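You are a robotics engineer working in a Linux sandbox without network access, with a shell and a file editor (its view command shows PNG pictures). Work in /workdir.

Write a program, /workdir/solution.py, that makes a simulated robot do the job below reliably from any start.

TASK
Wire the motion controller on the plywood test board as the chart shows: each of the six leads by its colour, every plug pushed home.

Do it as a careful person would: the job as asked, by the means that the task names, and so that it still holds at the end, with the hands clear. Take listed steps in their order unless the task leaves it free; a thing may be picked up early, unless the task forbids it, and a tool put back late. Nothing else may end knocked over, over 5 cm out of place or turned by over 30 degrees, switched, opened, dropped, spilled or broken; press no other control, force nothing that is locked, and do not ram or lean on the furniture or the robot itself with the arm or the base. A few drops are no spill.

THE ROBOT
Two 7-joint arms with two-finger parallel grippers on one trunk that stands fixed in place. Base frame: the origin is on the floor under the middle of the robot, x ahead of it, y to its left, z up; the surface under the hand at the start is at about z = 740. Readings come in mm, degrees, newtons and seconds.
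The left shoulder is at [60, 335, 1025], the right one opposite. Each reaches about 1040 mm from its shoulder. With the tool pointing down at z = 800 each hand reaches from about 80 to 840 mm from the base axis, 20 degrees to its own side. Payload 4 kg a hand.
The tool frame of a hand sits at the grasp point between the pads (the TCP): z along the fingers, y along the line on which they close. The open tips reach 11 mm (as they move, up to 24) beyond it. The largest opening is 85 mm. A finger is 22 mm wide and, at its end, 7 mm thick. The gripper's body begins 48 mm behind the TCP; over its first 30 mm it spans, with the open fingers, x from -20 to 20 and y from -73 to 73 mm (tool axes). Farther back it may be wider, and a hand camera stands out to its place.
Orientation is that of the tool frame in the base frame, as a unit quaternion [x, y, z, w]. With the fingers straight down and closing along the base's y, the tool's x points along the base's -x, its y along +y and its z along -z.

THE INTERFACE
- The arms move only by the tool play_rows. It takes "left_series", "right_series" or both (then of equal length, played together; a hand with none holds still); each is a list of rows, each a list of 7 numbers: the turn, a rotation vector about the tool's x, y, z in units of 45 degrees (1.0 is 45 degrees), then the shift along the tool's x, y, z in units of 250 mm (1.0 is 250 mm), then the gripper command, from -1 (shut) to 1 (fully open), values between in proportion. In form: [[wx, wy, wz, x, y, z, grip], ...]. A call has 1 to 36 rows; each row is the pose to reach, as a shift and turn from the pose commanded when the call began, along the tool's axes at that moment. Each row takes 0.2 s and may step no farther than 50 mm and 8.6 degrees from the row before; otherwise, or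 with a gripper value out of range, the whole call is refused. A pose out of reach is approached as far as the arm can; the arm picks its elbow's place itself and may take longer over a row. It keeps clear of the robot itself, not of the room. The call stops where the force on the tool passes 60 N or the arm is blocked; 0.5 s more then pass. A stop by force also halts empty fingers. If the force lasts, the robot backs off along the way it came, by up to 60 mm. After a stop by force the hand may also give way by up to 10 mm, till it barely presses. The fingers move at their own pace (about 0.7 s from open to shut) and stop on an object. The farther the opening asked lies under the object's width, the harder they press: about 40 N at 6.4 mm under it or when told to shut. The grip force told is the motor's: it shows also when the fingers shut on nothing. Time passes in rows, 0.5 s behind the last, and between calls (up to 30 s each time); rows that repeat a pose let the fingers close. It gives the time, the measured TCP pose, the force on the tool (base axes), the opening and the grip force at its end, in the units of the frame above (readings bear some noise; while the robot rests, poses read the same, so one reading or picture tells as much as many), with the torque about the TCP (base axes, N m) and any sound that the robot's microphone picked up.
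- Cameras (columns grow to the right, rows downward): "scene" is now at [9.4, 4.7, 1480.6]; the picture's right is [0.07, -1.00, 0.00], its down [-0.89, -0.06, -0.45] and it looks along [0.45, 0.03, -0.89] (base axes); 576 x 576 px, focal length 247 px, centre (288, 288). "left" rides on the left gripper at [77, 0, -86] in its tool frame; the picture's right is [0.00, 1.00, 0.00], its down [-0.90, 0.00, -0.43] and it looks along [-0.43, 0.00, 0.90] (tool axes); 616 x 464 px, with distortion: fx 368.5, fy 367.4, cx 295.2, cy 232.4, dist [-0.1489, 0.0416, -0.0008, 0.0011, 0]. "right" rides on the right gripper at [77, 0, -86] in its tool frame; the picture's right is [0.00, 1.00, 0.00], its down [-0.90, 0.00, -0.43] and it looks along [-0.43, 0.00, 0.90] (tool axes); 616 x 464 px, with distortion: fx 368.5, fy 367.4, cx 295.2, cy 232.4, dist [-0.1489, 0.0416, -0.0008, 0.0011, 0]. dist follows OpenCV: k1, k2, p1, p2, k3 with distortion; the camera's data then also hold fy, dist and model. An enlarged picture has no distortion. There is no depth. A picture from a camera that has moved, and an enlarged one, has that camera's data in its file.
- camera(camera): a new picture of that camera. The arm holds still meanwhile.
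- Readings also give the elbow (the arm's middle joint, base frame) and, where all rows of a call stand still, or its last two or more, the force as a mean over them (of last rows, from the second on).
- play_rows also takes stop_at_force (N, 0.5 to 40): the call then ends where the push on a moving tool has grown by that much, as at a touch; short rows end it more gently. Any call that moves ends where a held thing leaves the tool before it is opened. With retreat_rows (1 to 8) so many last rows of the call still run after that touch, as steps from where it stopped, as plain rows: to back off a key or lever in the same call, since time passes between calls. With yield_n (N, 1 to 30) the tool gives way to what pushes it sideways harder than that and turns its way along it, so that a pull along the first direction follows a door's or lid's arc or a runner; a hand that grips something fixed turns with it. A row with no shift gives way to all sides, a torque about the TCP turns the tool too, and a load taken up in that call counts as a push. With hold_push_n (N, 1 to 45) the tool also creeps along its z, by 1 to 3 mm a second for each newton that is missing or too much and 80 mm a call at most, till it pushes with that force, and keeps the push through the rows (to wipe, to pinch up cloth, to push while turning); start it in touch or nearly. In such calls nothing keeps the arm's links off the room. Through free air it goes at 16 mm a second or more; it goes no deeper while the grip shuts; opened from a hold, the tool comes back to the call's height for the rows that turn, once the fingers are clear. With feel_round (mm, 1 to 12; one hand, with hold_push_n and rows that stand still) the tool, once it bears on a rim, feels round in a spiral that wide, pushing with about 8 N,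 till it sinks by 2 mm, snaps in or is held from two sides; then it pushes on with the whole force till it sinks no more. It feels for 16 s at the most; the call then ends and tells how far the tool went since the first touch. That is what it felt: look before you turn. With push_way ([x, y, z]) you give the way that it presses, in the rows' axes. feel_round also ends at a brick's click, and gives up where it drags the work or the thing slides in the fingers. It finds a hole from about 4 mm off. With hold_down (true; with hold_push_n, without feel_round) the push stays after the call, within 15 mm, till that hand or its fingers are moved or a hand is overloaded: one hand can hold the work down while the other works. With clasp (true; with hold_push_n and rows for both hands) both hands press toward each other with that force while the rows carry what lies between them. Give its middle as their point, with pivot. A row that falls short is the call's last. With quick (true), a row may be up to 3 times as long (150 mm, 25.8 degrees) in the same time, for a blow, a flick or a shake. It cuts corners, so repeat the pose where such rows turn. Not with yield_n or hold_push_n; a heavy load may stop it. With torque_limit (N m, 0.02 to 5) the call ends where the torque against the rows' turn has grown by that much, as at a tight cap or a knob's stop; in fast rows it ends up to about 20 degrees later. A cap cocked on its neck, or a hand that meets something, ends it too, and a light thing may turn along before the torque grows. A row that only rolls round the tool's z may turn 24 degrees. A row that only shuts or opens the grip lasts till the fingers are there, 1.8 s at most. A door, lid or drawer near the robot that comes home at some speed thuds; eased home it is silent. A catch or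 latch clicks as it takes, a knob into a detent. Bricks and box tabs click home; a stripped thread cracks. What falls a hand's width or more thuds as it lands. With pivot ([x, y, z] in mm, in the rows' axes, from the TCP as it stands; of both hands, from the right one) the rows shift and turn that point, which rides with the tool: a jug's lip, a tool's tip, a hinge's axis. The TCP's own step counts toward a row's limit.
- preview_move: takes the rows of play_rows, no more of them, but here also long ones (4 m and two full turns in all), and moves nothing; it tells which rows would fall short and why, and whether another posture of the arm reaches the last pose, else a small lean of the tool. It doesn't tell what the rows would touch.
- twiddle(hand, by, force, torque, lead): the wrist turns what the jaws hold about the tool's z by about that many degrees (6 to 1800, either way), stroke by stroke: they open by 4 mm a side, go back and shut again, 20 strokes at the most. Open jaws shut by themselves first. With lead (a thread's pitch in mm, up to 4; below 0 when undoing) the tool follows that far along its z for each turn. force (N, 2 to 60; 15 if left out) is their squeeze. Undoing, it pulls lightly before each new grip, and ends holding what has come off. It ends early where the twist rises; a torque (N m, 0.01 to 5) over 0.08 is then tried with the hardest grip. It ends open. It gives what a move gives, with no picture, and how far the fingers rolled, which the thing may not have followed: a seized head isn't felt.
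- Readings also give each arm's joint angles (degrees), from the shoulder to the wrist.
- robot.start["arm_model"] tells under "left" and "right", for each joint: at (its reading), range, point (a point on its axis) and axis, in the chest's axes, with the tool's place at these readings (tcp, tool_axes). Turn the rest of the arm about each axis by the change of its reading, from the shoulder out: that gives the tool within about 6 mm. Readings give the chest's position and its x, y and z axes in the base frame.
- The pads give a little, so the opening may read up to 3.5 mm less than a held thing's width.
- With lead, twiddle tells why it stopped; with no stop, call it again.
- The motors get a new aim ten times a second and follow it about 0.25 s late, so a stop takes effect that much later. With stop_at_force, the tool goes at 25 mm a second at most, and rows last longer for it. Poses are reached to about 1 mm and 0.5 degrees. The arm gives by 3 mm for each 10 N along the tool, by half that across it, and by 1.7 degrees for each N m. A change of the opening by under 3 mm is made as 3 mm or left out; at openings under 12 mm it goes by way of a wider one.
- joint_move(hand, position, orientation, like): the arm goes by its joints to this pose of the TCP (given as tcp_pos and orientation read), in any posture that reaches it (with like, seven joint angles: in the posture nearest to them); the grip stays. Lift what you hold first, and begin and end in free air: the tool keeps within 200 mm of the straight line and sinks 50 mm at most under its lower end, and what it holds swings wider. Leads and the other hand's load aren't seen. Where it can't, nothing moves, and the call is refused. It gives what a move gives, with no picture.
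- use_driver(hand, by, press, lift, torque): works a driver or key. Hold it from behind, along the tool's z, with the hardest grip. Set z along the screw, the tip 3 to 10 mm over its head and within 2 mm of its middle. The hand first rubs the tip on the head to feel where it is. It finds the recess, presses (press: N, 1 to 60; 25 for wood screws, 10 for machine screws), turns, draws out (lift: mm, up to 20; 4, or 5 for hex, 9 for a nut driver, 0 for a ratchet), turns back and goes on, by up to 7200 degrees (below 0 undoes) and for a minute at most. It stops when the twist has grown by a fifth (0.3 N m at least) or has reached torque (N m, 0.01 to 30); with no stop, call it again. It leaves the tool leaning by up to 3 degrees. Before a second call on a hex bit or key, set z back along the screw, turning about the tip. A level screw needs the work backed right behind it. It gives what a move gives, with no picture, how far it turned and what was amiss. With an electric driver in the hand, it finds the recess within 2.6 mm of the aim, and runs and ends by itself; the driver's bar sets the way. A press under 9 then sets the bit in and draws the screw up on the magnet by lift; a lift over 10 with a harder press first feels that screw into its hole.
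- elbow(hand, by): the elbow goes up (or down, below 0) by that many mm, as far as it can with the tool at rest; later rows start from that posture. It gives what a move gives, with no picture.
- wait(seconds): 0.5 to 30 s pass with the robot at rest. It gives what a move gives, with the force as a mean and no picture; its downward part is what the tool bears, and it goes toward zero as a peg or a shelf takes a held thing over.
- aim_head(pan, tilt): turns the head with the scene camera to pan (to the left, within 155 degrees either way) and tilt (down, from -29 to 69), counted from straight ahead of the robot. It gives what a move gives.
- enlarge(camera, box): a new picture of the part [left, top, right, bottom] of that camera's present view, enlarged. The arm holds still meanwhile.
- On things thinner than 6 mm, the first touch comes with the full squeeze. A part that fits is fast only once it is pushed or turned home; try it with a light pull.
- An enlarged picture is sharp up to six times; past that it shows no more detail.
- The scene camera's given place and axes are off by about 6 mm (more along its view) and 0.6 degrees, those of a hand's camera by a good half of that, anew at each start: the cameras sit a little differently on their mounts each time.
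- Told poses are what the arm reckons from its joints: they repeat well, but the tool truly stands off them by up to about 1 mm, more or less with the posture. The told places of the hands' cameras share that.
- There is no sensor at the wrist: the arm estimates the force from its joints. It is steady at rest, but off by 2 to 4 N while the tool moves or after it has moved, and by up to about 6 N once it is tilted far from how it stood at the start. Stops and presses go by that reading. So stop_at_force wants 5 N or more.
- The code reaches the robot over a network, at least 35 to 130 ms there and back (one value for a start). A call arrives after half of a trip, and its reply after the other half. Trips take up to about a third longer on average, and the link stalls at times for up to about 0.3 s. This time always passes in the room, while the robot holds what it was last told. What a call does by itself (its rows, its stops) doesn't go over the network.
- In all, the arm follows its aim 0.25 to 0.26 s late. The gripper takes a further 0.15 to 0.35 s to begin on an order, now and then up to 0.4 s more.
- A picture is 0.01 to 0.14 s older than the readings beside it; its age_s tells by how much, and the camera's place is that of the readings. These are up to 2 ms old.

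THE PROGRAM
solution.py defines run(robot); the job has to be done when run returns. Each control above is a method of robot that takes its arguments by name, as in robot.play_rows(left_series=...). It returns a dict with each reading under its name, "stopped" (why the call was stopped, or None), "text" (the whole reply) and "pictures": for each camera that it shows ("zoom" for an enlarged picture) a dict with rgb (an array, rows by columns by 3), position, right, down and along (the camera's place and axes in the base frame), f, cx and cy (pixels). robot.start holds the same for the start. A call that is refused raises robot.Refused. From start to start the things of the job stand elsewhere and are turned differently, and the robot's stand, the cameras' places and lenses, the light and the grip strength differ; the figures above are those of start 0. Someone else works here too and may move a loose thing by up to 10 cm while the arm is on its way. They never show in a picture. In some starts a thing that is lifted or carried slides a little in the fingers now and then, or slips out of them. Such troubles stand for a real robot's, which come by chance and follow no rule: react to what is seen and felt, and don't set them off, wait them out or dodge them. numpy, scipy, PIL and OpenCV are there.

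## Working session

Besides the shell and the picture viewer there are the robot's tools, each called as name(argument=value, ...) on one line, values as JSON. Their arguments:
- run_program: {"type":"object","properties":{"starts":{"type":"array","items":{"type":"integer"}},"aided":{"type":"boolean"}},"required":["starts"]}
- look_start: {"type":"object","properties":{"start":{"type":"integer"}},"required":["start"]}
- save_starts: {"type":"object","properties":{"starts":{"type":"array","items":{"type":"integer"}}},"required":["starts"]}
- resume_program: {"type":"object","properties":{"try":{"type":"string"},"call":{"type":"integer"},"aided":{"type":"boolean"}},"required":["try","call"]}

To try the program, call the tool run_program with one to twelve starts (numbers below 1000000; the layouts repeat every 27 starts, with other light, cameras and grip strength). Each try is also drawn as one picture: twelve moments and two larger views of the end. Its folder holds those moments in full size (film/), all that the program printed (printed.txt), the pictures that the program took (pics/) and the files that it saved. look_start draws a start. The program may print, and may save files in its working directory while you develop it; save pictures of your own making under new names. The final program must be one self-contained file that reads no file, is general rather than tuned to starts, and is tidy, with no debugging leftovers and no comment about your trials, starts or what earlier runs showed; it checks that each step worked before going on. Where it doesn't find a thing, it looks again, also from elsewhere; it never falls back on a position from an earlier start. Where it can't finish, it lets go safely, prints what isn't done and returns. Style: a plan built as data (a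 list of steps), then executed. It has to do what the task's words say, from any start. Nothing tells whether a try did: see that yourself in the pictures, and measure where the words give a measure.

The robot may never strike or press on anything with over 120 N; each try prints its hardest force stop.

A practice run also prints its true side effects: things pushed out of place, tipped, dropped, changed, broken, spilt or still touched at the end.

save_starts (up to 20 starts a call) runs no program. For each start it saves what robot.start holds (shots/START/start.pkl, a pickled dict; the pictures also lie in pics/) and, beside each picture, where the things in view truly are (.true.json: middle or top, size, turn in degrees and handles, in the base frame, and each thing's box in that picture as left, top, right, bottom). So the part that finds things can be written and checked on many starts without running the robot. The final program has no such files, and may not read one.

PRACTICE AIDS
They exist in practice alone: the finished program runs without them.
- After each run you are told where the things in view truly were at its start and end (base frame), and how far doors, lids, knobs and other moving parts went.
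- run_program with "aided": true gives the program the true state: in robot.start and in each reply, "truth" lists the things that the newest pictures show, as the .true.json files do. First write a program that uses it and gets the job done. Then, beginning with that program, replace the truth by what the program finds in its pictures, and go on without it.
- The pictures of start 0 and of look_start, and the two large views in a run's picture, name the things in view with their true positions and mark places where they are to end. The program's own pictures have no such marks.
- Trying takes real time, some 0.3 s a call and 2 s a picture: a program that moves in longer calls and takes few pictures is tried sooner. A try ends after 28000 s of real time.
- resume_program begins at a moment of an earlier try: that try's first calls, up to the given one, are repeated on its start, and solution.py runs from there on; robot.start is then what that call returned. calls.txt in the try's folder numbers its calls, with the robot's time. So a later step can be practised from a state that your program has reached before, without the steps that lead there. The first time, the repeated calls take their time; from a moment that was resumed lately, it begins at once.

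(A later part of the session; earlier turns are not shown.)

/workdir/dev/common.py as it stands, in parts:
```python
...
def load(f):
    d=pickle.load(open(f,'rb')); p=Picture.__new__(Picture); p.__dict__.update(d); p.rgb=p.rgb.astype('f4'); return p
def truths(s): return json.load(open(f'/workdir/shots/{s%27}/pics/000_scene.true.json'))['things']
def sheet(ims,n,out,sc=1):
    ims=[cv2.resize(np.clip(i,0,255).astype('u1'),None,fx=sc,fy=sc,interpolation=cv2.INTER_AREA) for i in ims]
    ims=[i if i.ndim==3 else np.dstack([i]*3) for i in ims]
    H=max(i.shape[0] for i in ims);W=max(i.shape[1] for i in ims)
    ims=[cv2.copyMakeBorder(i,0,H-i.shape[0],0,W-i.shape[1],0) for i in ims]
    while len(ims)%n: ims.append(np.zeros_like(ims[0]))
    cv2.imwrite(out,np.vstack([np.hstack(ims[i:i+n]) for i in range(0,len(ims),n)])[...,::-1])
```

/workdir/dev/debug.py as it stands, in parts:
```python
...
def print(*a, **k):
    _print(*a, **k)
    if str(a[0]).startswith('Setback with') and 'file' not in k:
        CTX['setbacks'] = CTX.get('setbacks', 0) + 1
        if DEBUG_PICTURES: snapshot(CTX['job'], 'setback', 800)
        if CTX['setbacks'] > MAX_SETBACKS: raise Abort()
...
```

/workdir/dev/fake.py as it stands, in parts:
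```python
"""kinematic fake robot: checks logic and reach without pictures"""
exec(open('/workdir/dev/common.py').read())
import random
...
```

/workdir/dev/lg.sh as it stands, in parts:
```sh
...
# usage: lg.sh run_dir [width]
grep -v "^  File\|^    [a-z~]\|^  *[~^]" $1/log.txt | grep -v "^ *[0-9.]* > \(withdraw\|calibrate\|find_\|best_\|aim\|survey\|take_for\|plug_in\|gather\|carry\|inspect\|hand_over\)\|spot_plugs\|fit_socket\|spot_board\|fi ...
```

```bash
cd /workdir && cat src/c_picture.py src/d_things.py
```

```text
# ---------------------------------------------------------------- pictures

# Tints are log(R/G) and log(B/G) less those of the table, which cancels shadows and colour casts.
TINTS = {'table': (0.0, 0.0), 'neutral': (0.21, -0.21), 'plywood': (0.33, -0.5), 'teal': (-0.18, -0.24),
         'red': (1.3, -0.35), 'green': (-0.42, -0.66), 'blue': (-0.28, 0.4), 'yellow': (0.41, -1.2)}


class Picture:
    """A camera's picture together with the camera's place."""

    def __init__(self, data, shift=np.zeros(3), table_colour=None):
        self.rgb = cv2.GaussianBlur(np.asarray(data['rgb'], np.float32), (0, 0), 0.8)
        self.size = self.rgb.shape[1::-1]
        self.place = np.array(data['position'], float) + shift
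        self.axes = np.column_stack([data['right'], data['down'], data['along']]).astype(float)
        self.focal = np.array([data['f'], data.get('fy', data['f'])], float)
        self.centre = np.array([data['cx'], data['cy']], float)
        self.lens = np.array(data.get('dist', np.zeros(5)), float)
        self.table_colour = table_colour

    def scale(self, points):
        """Pixels per mm at the depth of the points."""
        return self.focal[0] / np.maximum((points - self.place) @ self.axes[:, 2], 1.0)

    def project(self, points):
        seen = (points - self.place) @ self.axes
        flat = seen[..., :2] / np.maximum(seen[..., 2:], 1.0)
        r2 = np.minimum((flat ** 2).sum(-1, keepdims=True), 2.0)
        return flat * (1 + self.lens[0] * r2 + self.lens[1] * r2 ** 2) * self.focal + self.centre

    def shows(self, points, margin=3):
        pixels = self.project(points)
        return np.all((pixels > margin) & (pixels < np.array(self.size) - 1 - margin), axis=-1)

    def sample(self, image, points):
        """The values that an image of this view has at a two-dimensional array of points."""
        pixels = self.project(points).astype(np.float32)
        return cv2.remap(image, pixels, None, cv2.INTER_LINEAR, borderMode=cv2.BORDER_REPLICATE)

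    def colour_at(self, points):
        """The typical log colour at the points, taken from the bluer half of them."""
        colours = np.log(self.sample(self.rgb, points)[self.shows(points)] + 3)
        blueness = colours[:, 2] - colours[:, 0]
        return np.median(colours[blueness >= np.percentile(blueness, 30)], axis=0)

    def differs_from(self, other):
        """Whether something has moved between two pictures of the same view."""
        change = cv2.GaussianBlur(self.rgb - other.rgb * (self.rgb.mean() / other.rgb.mean()), (0, 0), 1.5)
        return np.count_nonzero(np.abs(change).max(2) > 12) > 150

    def darkness(self):
        return -np.log(self.rgb.mean(2) + 5) / 0.6

    def likeness(self, colour):
        """For each pixel, from 0 to 1, how surely it has the named colour."""
        logs = np.log(cv2.GaussianBlur(self.rgb, (0, 0), 0.8) + 3) - self.table_colour
        tint, bright = logs[..., [0, 2]] - logs[..., [1]], logs.mean(2)

        def likelier(own, other):
            step = np.subtract(own, other)
            return ((tint - other) @ step / (step @ step) - 0.3) / 0.4

        name = 'neutral' if colour in ('white', 'black') else colour
        tests = {other: likelier(TINTS[name], TINTS[other]) for other in TINTS if other != name}
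        if name != colour:                    # told apart by the brightness of the table round about
            table = self.likeness('table') * np.clip((bright + 0.9) / 0.3, 0, 1)
            bright = bright - cv2.blur(bright * table, (61, 61)) / (cv2.blur(table, (61, 61)) + 0.01)
            tests['opposite'] = 1 + (bright if colour == 'white' else -bright) / 0.3
        if colour == 'white':                 # both mirror the table with their flanks
            tests['table'] += 0.2
        elif colour == 'black':
            tests['table'] = np.maximum(tests['table'], (-bright - 0.4) / 0.3)
            tests.update({other: likelier(np.divide(TINTS[name], 2), TINTS[other]) for other in ('teal', 'blue')})
        return np.clip(np.min(list(tests.values()), axis=0), 0, 1).astype(np.float32)


# A shape is known by its outline in a view: points on it, their outward directions and their tangents.
Outline = namedtuple('Outline', 'points outward along')
Pose = namedtuple('Pose', 'place axes')


def joined(outlines):
    return Outline(*map(np.vstack, zip(*outlines)))


def rigid(own):
    """The outline, for any view and pose, of a shape whose edges are fixed in it."""
    return lambda picture, pose: Outline(pose.place + own.points @ pose.axes.T, own.outward @ pose.axes.T,
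                                         own.along @ pose.axes.T)


def straight_edge(start, end, outward, spacing=1.5):
    count = max(1, round(np.linalg.norm(end - start) / spacing))
    points = start + (end - start) * ((np.arange(count) + 0.5) / count)[:, None]
    return Outline(points, np.tile(unit(outward), (count, 1)), np.tile(unit(end - start), (count, 1)))


def grid(*spans):
    """All combinations of offsets, each given as (reach, step)."""
    steps = [np.arange(-round(reach / step), round(reach / step) + 1) * step for reach, step in spans]
    return np.stack(np.meshgrid(*steps, indexing='ij'), -1).reshape(-1, len(spans))


def contrast(picture, like, outline, shifts, inside=1.5, outside=1.5):
    """For each shift of an outline, how much more `like` there is just inside it than just outside."""
    scores = []
    for some in np.array_split(shifts, 1 + len(shifts) // 4000):
        points = outline.points + some[:, None]
        step = (picture.sample(like, points - inside * outline.outward)
                - picture.sample(like, points + outside * outline.outward))
        scores.append(np.clip(step, -1, 1).mean(1))
    return np.concatenate(scores)


def find_edges(picture, like, outline, reach):
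    """Where the picture's edge lies outward of each outline point, and how clear that edge is."""
    pixel = 1 / np.median(picture.scale(outline.points))
    step = pixel / 2
    gate = round(max(0.3, 1.5 * pixel) / step)
    offsets = np.arange(-round(reach / step) - gate - 2, round(reach / step) + gate + 3) * step
    points = outline.points[:, None] + offsets[:, None] * outline.outward[:, None]
    colours, likes = picture.sample(picture.rgb, points), picture.sample(like, points)
    slope = np.linalg.norm(np.gradient(colours, axis=1), axis=2)[:, gate:-gate]
    clear = np.clip(likes[:, :-2 * gate] - likes[:, 2 * gate:], 0, 1)
    rows, best = np.arange(len(slope)), 1 + (np.sqrt(slope) * clear)[:, 1:-1].argmax(1)
    for _ in range(2):
        best = np.clip(best - 1 + np.argmax([slope[rows, best + k] for k in (-1, 0, 1)], axis=0), 1, slope.shape[1] - 2)
    before, top, after = (slope[rows, best + k] for k in (-1, 0, 1))
    between = np.clip((after - before) / np.maximum(2 * (2 * top - before - after), 1e-6), -0.5, 0.5)
    return offsets[gate + best] + between * step, clear[rows, best] * picture.shows(outline.points), pixel


def fit_outline(views, outline_of, pose, leeway, reaches=(2.5, 1.5, 0.8, 0.5)):
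    """Move a pose till the shape's outline lies on the edges of the views.

    `leeway` is how far the pose may be off along and about its own axes.
    Returns the pose and the share of the outline that has found an edge.
    """
    first, stiffness = pose, np.diag(1 / np.r_[leeway[:3], np.radians(leeway[3:])] ** 2)
    for reach in reaches:
        rows, gaps, clear, noise = [], [], [], []
        for picture, like in views:
            outline = outline_of(picture, pose)
            offset, clarity, pixel = find_edges(picture, like, outline, reach)
            normal = np.cross(outline.points - picture.place, outline.along)
            normal /= np.linalg.norm(normal, axis=1, keepdims=True)
            rows.append(np.hstack([normal @ first.axes, np.cross(outline.points - pose.place, normal) @ first.axes]))
            gaps.append(offset * (normal * outline.outward).sum(1))
            clear.append(np.clip((clarity - 0.15) / 0.35, 0, 1))
            noise.append(np.full(len(offset), max(0.1, 0.7 * pixel)))
        rows, gaps, clear, noise = np.vstack(rows), *map(np.concatenate, (gaps, clear, noise))
        moved = np.r_[(pose.place - first.place) @ first.axes, np.radians(turn_vector(first.axes.T @ pose.axes))]
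        change = np.zeros(6)
        for tolerance in (reach, reach / 2, reach / 4, reach / 6, reach / 8):
            weight = clear / (1 + ((gaps - rows @ change) / np.maximum(noise, tolerance)) ** 2) ** 2 / (2 * noise) ** 2
            change = np.linalg.solve((rows.T * weight) @ rows + stiffness, (rows.T * weight) @ gaps - stiffness @ moved)
        pose = Pose(pose.place + first.axes @ change[:3], turn(first.axes @ np.degrees(change[3:])) @ pose.axes)
    return pose, float(np.mean((clear > 0.3) & (np.abs(gaps - rows @ change) < 2.5 * noise)))


# ---------------------------------------------------------------- the things and how they are found

# A plug's pose lies in the front face of its body: x across its width, y across its height, z along its nose.
# Its body is a box with rounded bevels: on the long edges, and how far in and how far back at the ends.
PlugKind = namedtuple('PlugKind', 'width height length bevels rounding nose hole')
BLOCK = PlugKind(width=14.0, height=15.0, length=26.5, bevels=(0.75, 1.7, 0.8), rounding=0.6, nose=13.0, hole=(9.1, 13.1))
JACK = PlugKind(width=12.0, height=13.0, length=25.3, bevels=(2.0, 1.0, 2.15), rounding=1.3, nose=14.0, hole=(4.5,))
BARREL = JACK._replace(nose=10.0, hole=(6.6,))
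BODY_LENGTH, SLEEVE_LENGTH = 26.0, 9.0

# The board's pose lies in the middle of the controller's row of sockets.
SOCKETS = {'X': (0, 105, 0), 'Y': (0, 63, 0), 'Z': (0, 21, 0),
           'LIMIT': (0, -21, 0), 'PROBE': (0, -63, 0), 'POWER': (0, -105, 0),
           'Z MOTOR': (110, 146, 30), 'X MOTOR': (110, 88, 30), 'Y MOTOR': (110, 30, 30),
           'SUPPLY': (104, -32, 6), 'SENSOR': (108, -92, -2), 'PLATE': (104, -148, -8)}
BOARD_HEIGHT = 42.0         # of the controller's top over the table
BOARD_MIDDLE, BOARD_HALF_SIZE = np.array([60, 0]), np.array([105, 178])

# The chart, in the order in which the left hand always leans over sockets that are still empty.
Lead = namedtuple('Lead', 'colour kind controller device')
CHART = [Lead('white', JACK, 'PROBE', 'PLATE'),
         Lead('yellow', JACK, 'LIMIT', 'SENSOR'),
         Lead('black', BARREL, 'POWER', 'SUPPLY'),
         Lead('green', BLOCK, 'Y', 'Y MOTOR'),
         Lead('red', BLOCK, 'X', 'X MOTOR'),
         Lead('blue', BLOCK, 'Z', 'Z MOTOR')]

FINGER_TIP, FINGER_HALF_WIDTH = 23.6, 11.0


def plug_outline(kind):
    """The outline of a plug's body and of the sleeve behind it."""
    (edge, inset, back), signs = kind.bevels, grid(*[(1, 1)] * 3)
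    signs, half = signs[np.all(signs != 0, axis=1)], np.array([kind.width, kind.height, kind.length]) / 2 - kind.rounding
    cuts = [edge, 0, back], [0, edge, back], [edge + 0.6 * inset, inset, 0], [inset, edge + 0.6 * inset, 0]
    core = np.vstack([signs * (half - cut) for cut in cuts]) - [0, 0, BODY_LENGTH / 2]

    def outline(picture, pose):
        corners = pose.place + core @ pose.axes.T
        middle, nose = corners.mean(0), pose.axes[:, 2]
        ring = cv2.convexHull(picture.project(corners).astype(np.float32), returnPoints=False)[:, 0]
        edges = []
        for start, end in zip(corners[ring], corners[np.roll(ring, -1)]):
            outward = unit(np.cross(start - picture.place, end - start))
            outward *= np.sign(outward @ (start - middle))
            edges.append(straight_edge(start + kind.rounding * outward, end + kind.rounding * outward, outward))
        body = joined(edges)
        side = unit(np.cross(middle - picture.place, nose))
        backward = np.cross(unit(middle - picture.place), side)
        bare = (np.abs((body.points - middle) @ side) > 4.8) | (body.outward @ backward < 0.3)
        end = pose.place - nose * (BODY_LENGTH + SLEEVE_LENGTH)
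        sleeve = [straight_edge(end + s * 2.75, end + s * 3.3 + nose * 4.5, s) for s in (side, -side)]
        return joined([Outline(*(part[bare] for part in body)), *sleeve])
    return outline


def socket_outline(sockets):
    """The outline of the holes of sockets, each given as its place in the pose's axes and its size."""
    parts = []
    for place, hole in sockets:
        if len(hole) == 2:
            for out, along in ((AHEAD, LEFT), (-AHEAD, LEFT), (LEFT, AHEAD), (-LEFT, AHEAD)):
                middle, half = place + out * np.r_[hole, 0] / 2, along * (np.r_[hole, 0] / 2 - 0.6)
                parts.append(straight_edge(middle - half, middle + half, out))
        else:
            out = turn(np.arange(0, 360, 15)[:, None] * UP) @ AHEAD
            parts.append(Outline(place + out * hole[0] / 2, out, np.cross(UP, out)))
    return rigid(joined(parts))


def finger_outline(opening):
    """The outline of the fingertips as their own hand's camera sees them."""
    x, tip, parts = FINGER_HALF_WIDTH, FINGER_TIP, []
    for s in (-1, 1):
        inner = s * opening / 2
        for start, end, out in (((x - 0.6, inner + s, tip - 2.2), (x - 0.6, inner + 7 * s, tip - 2.2), (0.87, 0, 0.5)),
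                                ((x - 5, inner, tip), (5 - x, inner, tip), (0, -s, 0)),
                                ((-x, inner, tip - 5), (-x, inner, tip - 25), (0, -s, 0))):
            parts.append(straight_edge(np.array(start), np.array(end), out, 0.5 if out[0] else 1.0))
    return rigid(joined(parts))


def fit_fingers(picture, tool, opening):
    """The pose at which a hand's camera sees its own fingertips, and how well they fit."""
    like, outline = picture.darkness() + 0.8 * picture.likeness('neutral'), finger_outline(opening)
    shifts = grid((10, 1), (9, 0.75), (16, 1.5)) @ tool.axes.T
    best = shifts[contrast(picture, like, outline(picture, tool), shifts, 0.8, 0.8).argmax()]
    return fit_outline([(picture, like)], outline, Pose(tool.place + best, tool.axes), [20] * 3 + [0.01] * 3,
                       (1.2, 1.0, 0.8, 0.5))


def spot_board(picture, table_z):
    """The board's rough pose from the teal controller with plywood around it, and how sure that is."""
    x, y = np.meshgrid(np.arange(300, 900, 2.0), np.arange(-400, 500, 2.0), indexing='ij')
    points = np.dstack([x, y, np.full_like(x, table_z + BOARD_HEIGHT)])
    teal, wood = np.zeros((2, 81, 181), np.float32)
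    teal[25:56, 30:151] = 1
    wood[57:66, 15:166] = wood[20:56, 12:26] = wood[20:56, 155:169] = 1
    score = sum(cv2.filter2D(picture.sample(picture.likeness(colour), points), -1, mask / mask.sum())
                for colour, mask in (('teal', teal), ('plywood', wood))) / 2
    return Pose(points.reshape(-1, 3)[score.argmax()], np.eye(3)), float(score.max())


def fit_board(pictures, board):
    """The board's pose from the holes of all its sockets, and how well they fit."""
    outline = socket_outline([(np.array(SOCKETS[name], float), lead.kind.hole)
                              for lead in CHART for name in (lead.controller, lead.device)])
    views = [(picture, picture.darkness()) for picture in pictures]
    for span, yaws in (((30, 2.0), (0,)), ((4, 1.0), np.arange(-3, 3.1, 0.75))):
        shifts, trials = grid(span, span, (6, 3)), []
        for yaw in yaws:
            axes = turn(UP * yaw) @ board.axes
            few = Outline(*(part[::3] for part in outline(None, Pose(board.place, axes))))
            score = sum(contrast(picture, like, few, shifts, 2.0, span[1]) for picture, like in views)
            trials.append((score.max(), Pose(board.place + shifts[score.argmax()], axes)))
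        board = max(trials, key=lambda trial: trial[0])[1]
    return fit_outline(views, outline, board, [10, 10, 10, 0.01, 0.01, 3], (2.0, 1.5, 1.0, 1.0))


def fit_socket(pictures, socket, hole):
    """A socket's pose from close pictures, near where it is expected, and how well it fits."""
    outline, trials = socket_outline([(np.zeros(3), hole)]), []
    shifts = grid((9, 0.4), (9, 0.4), (4 * (len(pictures) > 1), 1))
    for sign in (1, -1):                      # a hole is dark unless it mirrors a lamp
        views = [(picture, sign * picture.darkness()) for picture in pictures]
        score = sum(contrast(picture, cv2.GaussianBlur(like, (0, 0), 0.2 * picture.scale(socket.place)),
                             outline(picture, socket), shifts, 0.8, 0.35) for picture, like in views)
        trials.append((score.max() * (1 if sign > 0 else 0.6), views, shifts[score.argmax()]))
    _, views, shift = max(trials, key=lambda trial: trial[0])
    leeway = [5, 5, 3 if len(pictures) > 1 else 0.01, 0.01, 0.01, 0.5]
    return fit_outline(views, outline, Pose(socket.place + shift, socket.axes), leeway, (0.8, 0.5, 0.4))


def is_empty(picture, socket, lead):
    """Whether a picture shows a socket's open hole."""
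    seen, support = fit_socket([picture], socket, lead.kind.hole)
    return support > 0.8 and np.linalg.norm(seen.place - socket.place) < 4


def lying(centre, yaw):
    """The pose of a plug that lies with its body's centre at a place."""
    nose = turn(UP * yaw) @ AHEAD
    return Pose(centre + nose * BODY_LENGTH / 2, np.column_stack([np.cross(UP, nose), UP, nose]))


def upright(front, side):
    """The pose of a plug with its nose down and its x toward a side."""
    return Pose(front, leaning(side))


def hang_of(plug, square):
    """A hanging plug's tilt, and its roll (within 45 degrees) against one that hangs square."""
    tilt, yaw = tilt_and_yaw(plug.axes)
    return tilt, (yaw - tilt_and_yaw(square.axes)[1] + 45) % 90 - 45


def squared(plug, square):
    """A hanging plug's pose with no more roll than a hand can follow."""
    tilt, roll = hang_of(plug, square)
    return Pose(plug.place, turn(tilt) @ turn(UP * np.clip(roll, -25, 25)) @ square.axes)


def centre_of(plug):
    return plug.place - plug.axes[:, 2] * BODY_LENGTH / 2


def spot_plugs(picture, lead, table_z, allowed):
    """The plugs of a lead that lie on the table where `allowed` holds, with their scores, best first."""
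    like, table = picture.likeness(lead.colour), picture.likeness('table')
    x, y = np.meshgrid(np.arange(150, 1100, 1.5), np.arange(-750, 850, 1.5), indexing='ij')
    points = np.dstack([x, y, np.full_like(x, table_z + lead.kind.height / 2)])
    flat = picture.sample(like, points) * picture.shows(points) * allowed(points)
    near = cv2.dilate(flat, np.ones((7, 7)))
    blob = cv2.GaussianBlur(flat, (0, 0), 3) - cv2.blur(flat, (31, 31))
    blob *= cv2.blur(picture.sample(table, points), (31, 31)) > 0.3
    outline, shifts, found = plug_outline(lead.kind), grid((7.5, 1.5), (7.5, 1.5), (0, 1)), []
    for _ in range(8):
        row, column = np.unravel_index(blob.argmax(), blob.shape)
        if blob[row, column] < 0.25:
            break
        cv2.circle(blob, (int(column), int(row)), 8, 0, -1)
        trials = []
        for yaw in range(0, 360, 12):
            pose = lying(points[row, column], yaw)
            score = contrast(picture, like, outline(picture, pose), shifts, 2.0, 2.0)
            place = pose.place + shifts[score.argmax()]
            probes = (place + np.outer([-42, -48, -54, 22, 28, 34], pose.axes[:, 2]) - points[0, 0])[:, :2] / 1.5
            cord = near[tuple(np.clip(np.round(probes), 0, np.array(near.shape) - 1).astype(int).T)]
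            trials.append((score.max() + 0.15 * (cord[:3].mean() - cord[3:].mean() - 1), Pose(place, pose.axes)))
        score, pose = max(trials, key=lambda trial: trial[0])
        inside = centre_of(pose) + grid((3, 1.5), (0, 1), (9, 1.5)) @ pose.axes.T
        found.append((score * min(1.0, picture.sample(like, inside[None]).mean() / 0.8), pose))
    kept = []
    for score, pose in sorted(found, key=lambda trial: -trial[0]):
        if score > 0.6 and all(np.linalg.norm(centre_of(pose) - centre_of(other)) > 11 for _, other in kept):
            kept.append((score, pose))
    return kept[:2]


def turned(plug, vector):
    """A plug's pose turned about its body's centre."""
    axes = turn(vector) @ plug.axes
    return Pose(centre_of(plug) + axes[:, 2] * BODY_LENGTH / 2, axes)


def search_plug(views, outline, plug, turns, shifts, gap):
    """Of all the turns and shifts of a plug, the one that the views bear out best."""
    trials = [turned(plug, vector) for vector in turns]
    scores = np.array([sum(contrast(picture, like, outline(picture, trial), shifts, gap, gap) for picture, like in views)
                       for trial in trials])
    trial, shift = np.unravel_index(scores.argmax(), scores.shape)
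    return Pose(trials[trial].place + shifts[shift], trials[trial].axes)


def spot_hanging(views, kind, expected, reach):
    """The pose of a plug that hangs within reach of an expected one, from two views, and how well it fits."""
    outline, fits = plug_outline(kind), []
    for first in views:
        along = unit(centre_of(expected) - first[0].place)
        across = unit(np.cross(along, UP))
        shifts = grid((reach, 2), (reach, 2), (0, 1)) @ [across, np.cross(along, across), along]
        plug = search_plug([first], outline, expected, grid((36, 12)) * along, shifts, 2.0)
        along = unit(centre_of(plug) - first[0].place)
        shifts = grid((3, 1.5), (3, 1.5), (reach + 20, 2)) @ [across, np.cross(along, across), along]
        plug = search_plug(views, outline, plug, grid((45, 15)) * across, shifts, 1.5)
        fits.append(fit_plug(views, kind, plug, range(-45, 45, 15)))
    return max(fits, key=lambda fit: fit[1])


def fit_plug(views, kind, plug, rolls=(0,)):
    """A plug's pose near an expected one, and how well it fits."""
    outline, fits = plug_outline(kind), []
    for roll in rolls:
        trial = search_plug(views, outline, plug, [plug.axes[:, 2] * roll], grid(*[(4, 1)] * 3), 1.0)
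        fits.append(fit_outline(views, outline, trial, [9, 9, 9, 15, 15, 15], (3, 3, 2, 1.2, 0.8, 0.5)))
    return max(fits, key=lambda fit: fit[1])


def nose_is_broad(picture, plug):
    """Whether a block plug's nose shows its broad side (12 mm) along the plug's y, and not its narrow one (8 mm)."""
    across = np.arange(-8, 8.01, 0.25)
    points = (plug.place + across[:, None] * plug.axes[:, 1] + np.arange(3, 7.1, 0.5)[:, None, None] * plug.axes[:, 2]
              + 4 * plug.axes[:, 0])
    slope = np.linalg.norm(np.gradient(np.log(picture.sample(picture.rgb, points) + 5).mean(0), axis=0), axis=1)
    broad, narrow = (sum(slope[np.abs(across - s * half) < 0.8].max() for s in (-1, 1)) for half in (6, 4))
    return broad > narrow
```

```bash
cd /workdir && cat dev/common.py dev/pk.py; ls shots | head -50; ls shots/3 shots/3/pics; python3 - <<'E'
import json,glob,numpy as np
for s in range(27):
    f=glob.glob(f'shots/{s}/pics/*scene.true.json')
    if not f: continue
    t=json.load(open(f[0])); t=t['things'] if isinstance(t,dict) else t
    if s==3: print(json.dumps(t)[:1500])
E
```

```text
import pickle,glob,json,sys,time,os
for f in sorted(glob.glob('/workdir/src/[a-f]_*.py')): exec(compile(open(f).read(),f,'exec'))
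np.set_printoptions(precision=2, suppress=True, linewidth=200)
def load(f):
    d=pickle.load(open(f,'rb')); p=Picture.__new__(Picture); p.__dict__.update(d); p.rgb=p.rgb.astype('f4'); return p
def truths(s): return json.load(open(f'/workdir/shots/{s%27}/pics/000_scene.true.json'))['things']
def sheet(ims,n,out,sc=1):
    ims=[cv2.resize(np.clip(i,0,255).astype('u1'),None,fx=sc,fy=sc,interpolation=cv2.INTER_AREA) for i in ims]
    ims=[i if i.ndim==3 else np.dstack([i]*3) for i in ims]
    H=max(i.shape[0] for i in ims);W=max(i.shape[1] for i in ims)
    ims=[cv2.copyMakeBorder(i,0,H-i.shape[0],0,W-i.shape[1],0) for i in ims]
    while len(ims)%n: ims.append(np.zeros_like(ims[0]))
    cv2.imwrite(out,np.vstack([np.hstack(ims[i:i+n]) for i in range(0,len(ims),n)])[...,::-1])
import sys,cv2,numpy as np,pickle
out,n,sc=sys.argv[1],int(sys.argv[2]),float(sys.argv[3])
ims=[]
for f in sys.argv[4:]:
    im=np.ascontiguousarray(pickle.load(open(f,'rb'))['rgb'][...,::-1])
    im=cv2.resize(im,None,fx=sc,fy=sc,interpolation=cv2.INTER_AREA if sc<1 else cv2.INTER_CUBIC)
    cv2.putText(im,f.split('/')[-1][:-4],(4,16),0,0.55,(0,255,255),2)
    ims.append(im)
H=max(i.shape[0] for i in ims);W=max(i.shape[1] for i in ims)
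ims=[cv2.copyMakeBorder(i,0,H-i.shape[0],0,W-i.shape[1],0) for i in ims]
while len(ims)%n: ims.append(np.zeros_like(ims[0]))
cv2.imwrite(out,np.vstack([np.hstack(ims[i:i+n]) for i in range(0,len(ims),n)]))
0
1
10
11
12
13
14
15
16
17
18
19
2
20
21
22
23
24
25
26
3
4
5
6
7
8
9
shots/3:
pics
start.pkl

shots/3/pics:
000_left.json
000_left.png
000_left.true.json
000_right.json
000_right.png
000_right.true.json
000_scene.json
000_scene.png
000_scene.true.json
[{"name": "red lead", "centre": [605.0, -400.0, 743.0], "corners": [[629.0, -320.0, 747.0], [589.0, -318.0, 747.0], [586.0, -466.0, 742.0], [614.0, -471.0, 742.0]], "top_z": 747.0, "box": [378, 298, 423, 310]}, {"name": "red plug", "centre": [590.0, -296.0, 747.0], "size": [15.0, 14.0, 48.0], "yaw": -89.0, "tilt": 90, "foot_top_z": [740.0, 755.0], "box": [365, 304, 380, 310]}, {"name": "red plug", "centre": [630.0, -298.0, 747.0], "size": [15.0, 14.0, 48.0], "yaw": -82.0, "tilt": 90, "foot_top_z": [740.0, 755.0], "box": [364, 295, 378, 301]}, {"name": "green lead", "centre": [732.0, 343.0, 743.0], "corners": [[758.0, 404.0, 742.0], [730.0, 409.0, 742.0], [698.0, 267.0, 747.0], [738.0, 260.0, 747.0]], "top_z": 747.0, "box": [180, 274, 219, 286]}, {"name": "green plug", "centre": [694.0, 245.0, 747.0], "size": [15.0, 14.0, 48.0], "yaw": -95.0, "tilt": 90, "foot_top_z": [740.0, 755.0], "box": [215, 283, 228, 289]}, {"name": "green plug", "centre": [734.0, 238.0, 747.0], "size": [15.0, 14.0, 48.0], "yaw": -92.0, "tilt": 90, "foot_top_z": [740.0, 755.0], "box": [219, 275, 232, 281]}, {"name": "blue lead", "centre": [473.0, -288.0, 743.0], "corners": [[511.0, -345.0, 742.0], [464.0, -204.0, 747.0], [427.0, -218.0, 747.0], [480.0, -356.0, 742.0]], "top_z": 747.0, "box": [353, 326, 399, 350]}, {"name": "blue plug", "centre": [419.0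, -197.0, 747.0], "size": [15.0, 14.0, 48.0], "yaw": -67.0, "tilt": 90, "foot_top_z": [740.0, 755.0], "box": [345, 348, 360, 356]}, {"name": "blue plug", "
```

```bash
cd /workdir && cat > dev/lay.py <<'E'
from common import *
import matplotlib
E
python3 - <<'E'
import sys; sys.path.insert(0,'/workdir/dev')
from common import *
ims=[]
col={'red':(255,0,0),'green':(0,160,0),'blue':(0,0,255),'yellow':(220,200,0),'white':(150,150,150),'black':(0,0,0)}
for s in range(0,27):
    im=np.full((240,420,3),255,'u1'); P=lambda p:(int(210-p[1]/3.4),int(240-(p[0]-200)/3.2))
    for t in truths(s):
        n=t['name']
        if n.endswith('plug'):
            c=np.array(t['centre']); d=np.array([np.cos(np.radians(t['yaw'])),np.sin(np.radians(t['yaw'])),0])
            cv2.line(im,P(c-d*24),P(c+d*24),col[n.split()[0]],4); cv2.line(im,P(c),P(c+d*60),col[n.split()[0]],1)
        elif 'corners' in t:
            cv2.polylines(im,[np.array([P(p) for p in t['corners']])],True,col.get(n.split()[0],(200,120,60)),1)
    cv2.putText(im,str(s),(3,16),0,0.6,(0,0,0),1); im[-1]=0; im[:,-1]=0
    ims.append(im)
sheet(ims[:16],4,'out/lay.png')
E
```

```text
(no output)
```

View /workdir/out/lay.png

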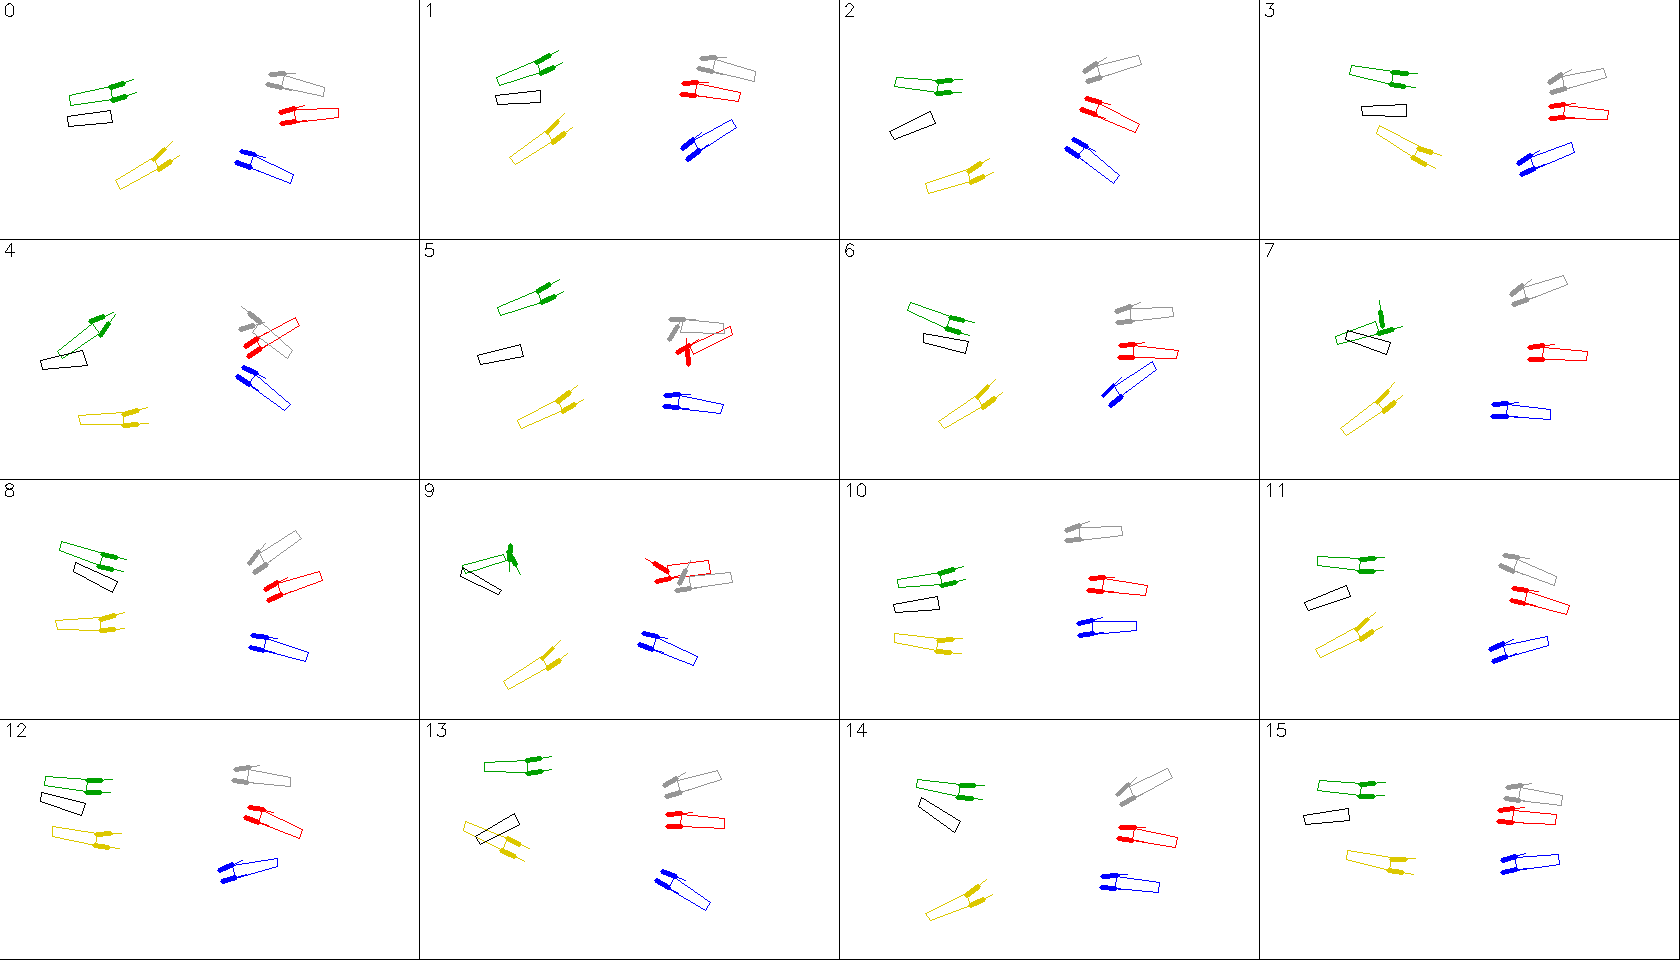

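```bash
cd /workdir && for d in runs/017_*; do echo "== $d"; grep -h "INHAND" $d/log.txt | sed "s/true centre off (plug axes)//; s/INHAND//; s/  */ /g; s/pic[0-9]* //" | cut -c1-90 | awk '{printf "%s | ", $0; if (NR%2==0) print ""}'; echo; done | cut -c1-170
```

```text
== runs/017_start1
 110.2 taken left white w 12.0 [1.6 0.3 0.9] yaw -81.0 tilt 3 |  158.8 taken right white w 13.2 [-0.1 -0.2 -1.3] yaw 93.0 tilt 1 | 
 174.2 aimed left white w 12.0 [1.6 0.6 2.9] yaw -60.0 tilt 3 |  197.1 aimed right white w 12.9 [-0.5 -0.7 -0.5] yaw 91.0 tilt 1 | 
 268.0 taken right yellow w 13.2 [-1.2 -0.2 1.8] yaw -94.0 tilt 4 |  379.5 taken left yellow w 12.0 [-0.3 -0.5 -2.5] yaw -115.0 tilt 14 | 
 399.2 aimed left yellow w 12.0 [ 0.1 0.4 -1.2] yaw -60.0 tilt 3 |  437.4 aimed right yellow w 13.2 [-0.6 -0.9 1.3] yaw -90.0 tilt 1 | 
 707.5 taken right green w 14.7 [ 1.6 -0.8 0.6] yaw -99.0 tilt 4 |  741.3 taken left green w 14.1 [ 0.2 -0.2 -1.8] yaw 85.0 tilt 5 | 
 756.2 aimed left green w 14.1 [ 0.8 -0.4 -1.4] yaw 90.0 tilt 0 |  777.6 aimed right green w 14.7 [ 1.9 -1.6 0.4] yaw -90.0 tilt 1 | 
 861.5 taken left red w 14.1 [ 2.3 -0.2 -1.5] yaw -82.0 tilt 3 |  905.2 taken right red w 14.7 [-1.4 -0.8 1.5] yaw 94.0 tilt 2 | 
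 919.8 aimed left red w 14.1 [ 2.3 -0.5 -0.1] yaw -89.0 tilt 0 |  940.3 aimed right red w 14.7 [-1.3 -1. 1.6] yaw 90.0 tilt 1 | 
1026.5 taken left blue w 14.1 [ 1.6 -0.4 -1.3] yaw -79.0 tilt 3 | 1072.3 taken right blue w 14.7 [-0.5 -0.9 0.7] yaw 95.0 tilt 2 | 
1087.1 aimed left blue w 14.1 [ 1.1 -0.6 0.7] yaw -90.0 tilt 3 | 1123.0 aimed right blue w 14.7 [-0.7 -1.5 0.2] yaw 90.0 tilt 1 | 

== runs/017_start19
 111.7 taken left white w 12.0 [ 1.4 -1.1 0.1] yaw -80.0 tilt 3 |  157.9 taken right white w 12.8 [-2.1 0.8 -0.2] yaw 98.0 tilt 5 | 
 173.3 aimed left white w 12.0 [ 1.3 -0.9 0.5] yaw -60.0 tilt 0 |  202.2 aimed right white w 13.2 [-2.5 0.2 0.4] yaw 90.0 tilt 1 | 
 267.2 taken right yellow w 13.2 [ 1.1 0.7 -1.6] yaw -89.0 tilt 3 |  313.4 taken left yellow w 12.0 [ 0.4 -1. -0.5] yaw 90.0 tilt 5 | 
 328.4 aimed left yellow w 12.0 [ 0.4 -0.6 -0.9] yaw 120.0 tilt 1 |  352.2 aimed right yellow w 12.8 [ 0.4 -0.1 -1.7] yaw -90.0 tilt 1 | 
 661.3 taken right green w 14.8 [-1.9 -0.1 -1.5] yaw -99.0 tilt 3 |  732.8 taken left green w 14.0 [ 0.4 -0.5 -0.3] yaw 89.0 tilt 8 | 

== runs/017_start22
 232.1 taken left white w 12.9 [-0.8 0.5 4.7] yaw -178.0 tilt 3 |  274.4 taken right white w 12.9 [ 0.8 -0.5 -0.7] yaw 116.0 tilt 13 | 
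 290.1 aimed left white w 13.2 [-1.1 0. 3.7] yaw -150.0 tilt 2 |  327.9 aimed right white w 12.9 [1.2 0.1 1.5] yaw 90.0 tilt 4 | 
 408.4 taken right yellow w 13.2 [-0.9 -0.4 3.2] yaw -94.0 tilt 3 |  483.6 taken left yellow w 11.9 [ 0.1 -0.4 0.9] yaw 91.0 tilt 5 | 

== runs/017_start3
 109.2 taken left white w 12.0 [ 1.6 0.1 -0.1] yaw -79.0 tilt 2 |  155.2 taken right white w 13.2 [-0.9 0.7 -0.1] yaw 92.0 tilt 2 | 
 172.2 aimed left white w 12.0 [ 1.3 0.3 -0. ] yaw -59.0 tilt 4 |  201.0 aimed right white w 13.2 [-1.7 0.6 0.7] yaw 90.0 tilt 1 | 
 273.1 taken right yellow w 12.8 [-0.4 0.7 -0.1] yaw -101.0 tilt 3 |  306.3 taken left yellow w 12.0 [ 1.1 0. -1.1] yaw 91.0 tilt 2 | 
 321.6 aimed left yellow w 12.0 [ 1.4 0.7 -1.3] yaw 120.0 tilt 1 |  343.6 aimed right yellow w 12.8 [-0.4 0.8 -0.6] yaw -90.0 tilt 1 | 
 593.2 taken right green w 14.8 [-1.1 1.4 0.7] yaw -99.0 tilt 4 |  627.0 taken left green w 14.0 [-0.3 0.2 -0.6] yaw 87.0 tilt 1 | 
 642.6 aimed left green w 14.0 [-0.4 -0.5 -0.8] yaw 90.0 tilt 1 |  663.9 aimed right green w 14.8 [-1.1 0.4 0.4] yaw -90.0 tilt 1 | 
 737.6 taken left red w 14.0 [-0.9 0.1 -0.9] yaw -101.0 tilt 4 |  784.9 taken right red w 14.8 [-1.7 0.5 1. ] yaw 84.0 tilt 4 | 
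 799.5 aimed left red w 14.0 [-0.7 -0.1 -0.8] yaw -89.0 tilt 1 |  822.0 aimed right red w 14.8 [-2.1 0.5 0.1] yaw 90.0 tilt 1 | 
 900.9 taken left blue w 14.0 [ 2.3 -0.4 -0.4] yaw -101.0 tilt 4 |  948.6 taken right blue w 14.8 [-1.7 1.4 0.1] yaw 85.0 tilt 3 | 
 963.7 aimed left blue w 14.0 [ 1.6 0.3 -0.3] yaw -89.0 tilt 0 |  987.1 aimed right blue w 14.8 [-2.5 0.5 -0.5] yaw 90.0 tilt 0 | 

== runs/017_start4
 98.9 taken left white w 12.0 [2.8 0.6 1. ] yaw -78.0 tilt 3 |  198.0 taken right white w 12.8 [-0.7 -0.3 -0.2] yaw 93.0 tilt 2 | 
 214.8 aimed left white w 12.0 [ 2.7 -0.1 0.1] yaw -60.0 tilt 1 |  236.9 aimed right white w 13.2 [-0.1 -0.2 0.1] yaw 90.0 tilt 1 | 
 303.0 taken right yellow w 13.2 [-0.2 0.1 -0.1] yaw -78.0 tilt 4 |  364.1 taken left yellow w 12.0 [ 1. 0.4 -1.8] yaw 89.0 tilt 5 | 
 378.9 aimed left yellow w 12.0 [-0.2 0.4 -2.2] yaw 119.0 tilt 0 |  400.1 aimed right yellow w 13.2 [-0.5 0.1 -0.5] yaw -90.0 tilt 1 | 
 539.2 taken left black w 12.0 [ 1.8 0.9 -3.1] yaw 89.0 tilt 6 | 
== runs/017_start5
 175.8 taken left white w 11.9 [ 0.5 -0.1 0.1] yaw -84.0 tilt 4 |  249.2 taken right white w 13.3 [ 2.5 -0.5 -0.6] yaw 94.0 tilt 2 | 
 266.2 aimed left white w 11.9 [ 0.9 -0.2 -0.7] yaw -60.0 tilt 0 |  305.7 aimed right white w 12.8 [ 2.4 -0.4 -0.4] yaw 90.0 tilt 2 | 
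 375.5 taken right yellow w 13.3 [-0.3 -0.8 0.7] yaw -97.0 tilt 3 |  417.2 taken left yellow w 11.9 [-3.1 0.5 -0. ] yaw 92.0 tilt 5 | 

== runs/017_start7
 99.8 taken left white w 12.0 [-1.3 0. 0.2] yaw -84.0 tilt 3 |  144.4 taken right white w 12.7 [ 0.5 -0.2 -0.3] yaw 94.0 tilt 5 | 
 159.5 aimed left white w 12.0 [-1. 0. 1.7] yaw -60.0 tilt 1 |  196.4 aimed right white w 13.2 [ 0.7 -0.4 0.2] yaw 90.0 tilt 1 | 
 264.8 taken right yellow w 13.2 [ 0.4 -0.5 2. ] yaw -79.0 tilt 3 |  297.0 taken left yellow w 12.0 [0.4 0.5 0. ] yaw 97.0 tilt 3 | 
 311.9 aimed left yellow w 12.0 [0.5 0.4 1. ] yaw 120.0 tilt 1 |  333.2 aimed right yellow w 13.2 [ 0.5 -0.2 2.3] yaw -91.0 tilt 1 | 
 652.8 taken right green w 15.3 [-5.6 -1.1 1.9] yaw -94.0 tilt 4 | 
== runs/017_start9
 102.2 taken left white w 11.9 [ 0.6 0.3 -1.1] yaw -79.0 tilt 3 |  148.5 taken right white w 13.2 [-4.2 0.8 -0.1] yaw 114.0 tilt 2 | 
 164.0 aimed left white w 11.9 [ 0.7 -0.1 -1.3] yaw -60.0 tilt 1 |  198.2 aimed right white w 13.2 [-4.4 0.3 0.4] yaw 90.0 tilt 5 | 
 236.8 aimed right white w 12.9 [-4.8 0.4 -0.7] yaw 90.0 tilt 8 |  283.7 taken left white w 12.5 [-0.1 0.2 1.8] yaw -61.0 tilt 2 | 
```

```bash
cd /workdir && cat dev/fake.py dev/z1.py
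```

```text
"""kinematic fake robot: checks logic and reach without pictures"""
exec(open('/workdir/dev/common.py').read())
import random
class Fake:
    class Refused(Exception): pass
    def __init__(s,n,slip=0):
        s.start=pickle.load(open(f'/workdir/shots/{n}/start.pkl','rb')); s.r=dict(s.start); s.t=0; s.slip=slip
        s.ch={h:Chain(s.start,h) for h in ('left','right')}
        s.q={h:np.array(s.start[h+'_joint angles']) for h in s.ch}
        s.pose={h:(np.array(s.start[h+'_tcp_pos']),Rotation.from_quat(s.start[h+'_orientation']).as_matrix()) for h in s.ch}
        s.w={h:85. for h in s.ch}; s.want=13; s.minmargin=99; s.notes=[]; s.bad={}
    def reply(s,text='',stopped=None):
        r=dict(s.r); r.update(text=text,stopped=stopped,time_s=s.t)
        for h in s.ch:
            r[h+'_tcp_pos']=s.pose[h][0].tolist(); r[h+'_orientation']=Rotation.from_matrix(s.pose[h][1]).as_quat().tolist()
            r[h+'_joint angles']=s.q[h].tolist(); r[h+'_grip_width']=s.w[h]
        return r
    def play_rows(s,**k):
        for h in s.ch:
            rows=k.get(h+'_series')
            if not rows: continue
            p0,R0=s.pose[h]; last=(p0,R0)
            for row in rows:
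                p,R=p0+R0@np.array(row[3:6])*250,R0@turn(np.array(row[:3])*45)
                assert np.linalg.norm(p-last[0])<=50 and np.linalg.norm(turn_vector(R@last[1].T))<=8.6,'step'
                last=(p,R); q=s.ch[h].inverse(p,R,s.q[h])
                if q is None: s.notes.append(f"noik {h} {p}"); continue
                # drift toward elbow-up
                s.q[h]=q; m=np.minimum(q-s.ch[h].low,s.ch[h].high-q)
                if m.min()<3: s.bad.setdefault((h,int(m.argmin())+1,[f.function for f in __import__('inspect').stack()[1:8] if 'e_job' in f.filename][0]),[]).append(round(m.min()))
                if m.min()<s.minmargin: s.minmargin=m.min(); s.where=(h,int(m.argmin())+1,np.round(p))
            s.pose[h]=last; o=(row[6]+1)/2*85
            if o>1: s.w[h]=o
            elif s.w[h]>20: s.w[h]=s.want
            elif random.random()<s.slip: s.w[h]=0.3
        s.t+=0.5+0.2*len(rows or k.get('left_series'))
        if 'feel_round' in k: return s.reply('first touch: [1, 2, -14.0]\nheard: snap' if random.random()>s.slip*10 else 'first touch: [1, 2, -0.1]','x')
        return s.reply()
    def joint_move(s,hand,position,orientation,like):
        w=[f.function for f in __import__('inspect').stack()[1:9] if 'e_job' in f.filename]; w[0]!='withdraw' and s.notes.append(f'swing {hand} {w[:2]}'); s.q[hand]=np.array(like); s.pose[hand]=(np.array(position),Rotation.from_quat(orientation).as_matrix()); s.t+=4; return s.reply()
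    def wait(s,seconds): s.t+=seconds; return s.reply()
    def aim_head(s,**k): return s.reply()
def stub(n,robot):
    g=globals(); T=truths(n)
    pic=Picture(robot.start['pictures']['scene']); pic.table_colour=pic.colour_at((np.array([400,50,740.])+grid((60,4),(250,4),(0,1)))[None])
    B,_=_spot_board(pic,740)
    Cell.look=lambda *a,**k: pic
    g['spot_board']=lambda *a:(B,1.); g['fit_board']=lambda *a:(B,1.); g['fit_fingers']=lambda p,tool,w:(tool,1.)
    g['fit_socket']=lambda p,s,h:(s,1.); g['fit_plug']=lambda v,k,e,*a:(e,1. if random.random()>robot.slip*3 else 0.); g['search_plug']=lambda v,o,e,*a:e
    def sh(v,k,e,*a):
        t=np.r_[np.random.normal(0,WILD,2),np.random.normal(0,2*WILD)]
        return Pose(e.place+np.random.normal(0,WILD,3),turn(t*[1,1,0])@turn(t*UP)@e.axes),1. if random.random()>robot.slip*3 else 0.
    g['spot_hanging']=sh; pic.likeness=lambda c:0; pic.differs_from=lambda o:False
    Picture.colour_at=lambda *a:0; g['is_empty']=lambda *a: random.random()<robot.slip*5
    def plugs(lead):
        robot.want=lead.kind.width+.2
        out=[]
        for t in T:
            if t['name']==lead.colour+' plug':
                c=np.array(t['centre'],float); L=[u for u in T if u['name']==lead.colour+' lead']
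                d=c-np.array(L[0]['centre']) if L else -np.sign(c[1]-B.place[1])*LEFT
                out.append((1.,lying(c,math.degrees(math.atan2(d[1],d[0])))))
        return out or [(1.,lying(B.place+[30,280,-36],-90))]
    g['spot_plugs']=lambda p,lead,*a:plugs(lead)
    def bg(self,arm,lead,near,reach):
        p=min((p for _,p in plugs(lead)),key=lambda p:np.linalg.norm(centre_of(p)-near)); return Grasp(1.,centre_of(p),-level(p.axes[:,2]),26,0)
    Job.best_grasp=bg
    g['nose_is_broad']=lambda p,plug: (abs(plug.axes[0,0])>.7) != (random.random()<robot.slip*10)
WILD=float(os.environ.get('WILD',0)); _spot_board=spot_board; _colour_at=Picture.colour_at
if __name__=='__main__':
    slip=float(sys.argv[1])
    for n in map(int,sys.argv[2:]):
        random.seed(n); np.random.seed(n); Picture.colour_at=_colour_at; r=Fake(n%27,slip); stub(n%27,r); t=time.time(); run(r)
        print('start',n,'sim time %.0f'%r.t,'margin %.0f'%r.minmargin,r.where,r.notes[:6],{k:(len(v),min(v)) for k,v in r.bad.items()},'cpu %.0f'%(time.time()-t),flush=True)
exec(open('dev/common.py').read())
st=pickle.load(open('shots/0/start.pkl','rb')); C={h:Chain(st,h) for h in ('left','right')}
def skel(h,q):
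    tcp,tool,p,_=C[h].forward(np.array(q,float))
    segs={'upper':(p[1],p[3]),'fore':(p[3],p[5]),'hand':(p[5],tcp-60*tool[:,2]),'cam':(tcp+tool@[77,0,-86],tcp+tool@[77,0,-120]),'fing':(tcp-60*tool[:,2],tcp+20*tool[:,2])}
    return {k:a+(b-a)*np.linspace(0,1,30)[:,None] for k,(a,b) in segs.items()}
def gap(ql,qr):
    L,R=skel('left',ql),skel('right',qr)
    return sorted((round(np.linalg.norm(a[:,None]-b[None],axis=2).min()),k,m) for k,a in L.items() for m,b in R.items())[:3]
if __name__=='__main__':
  for f in sorted(glob.glob('runs/01[57]_*/log.txt')):
    for l in open(f):
        if 'fell short' in l or 'blocked' in l:
            q=[list(map(float,x.split())) for x in re.findall(r'q\[([^\]]*)\]',l)]
            print(f[5:-8],l[:7],l[19:80],gap(*q))
```

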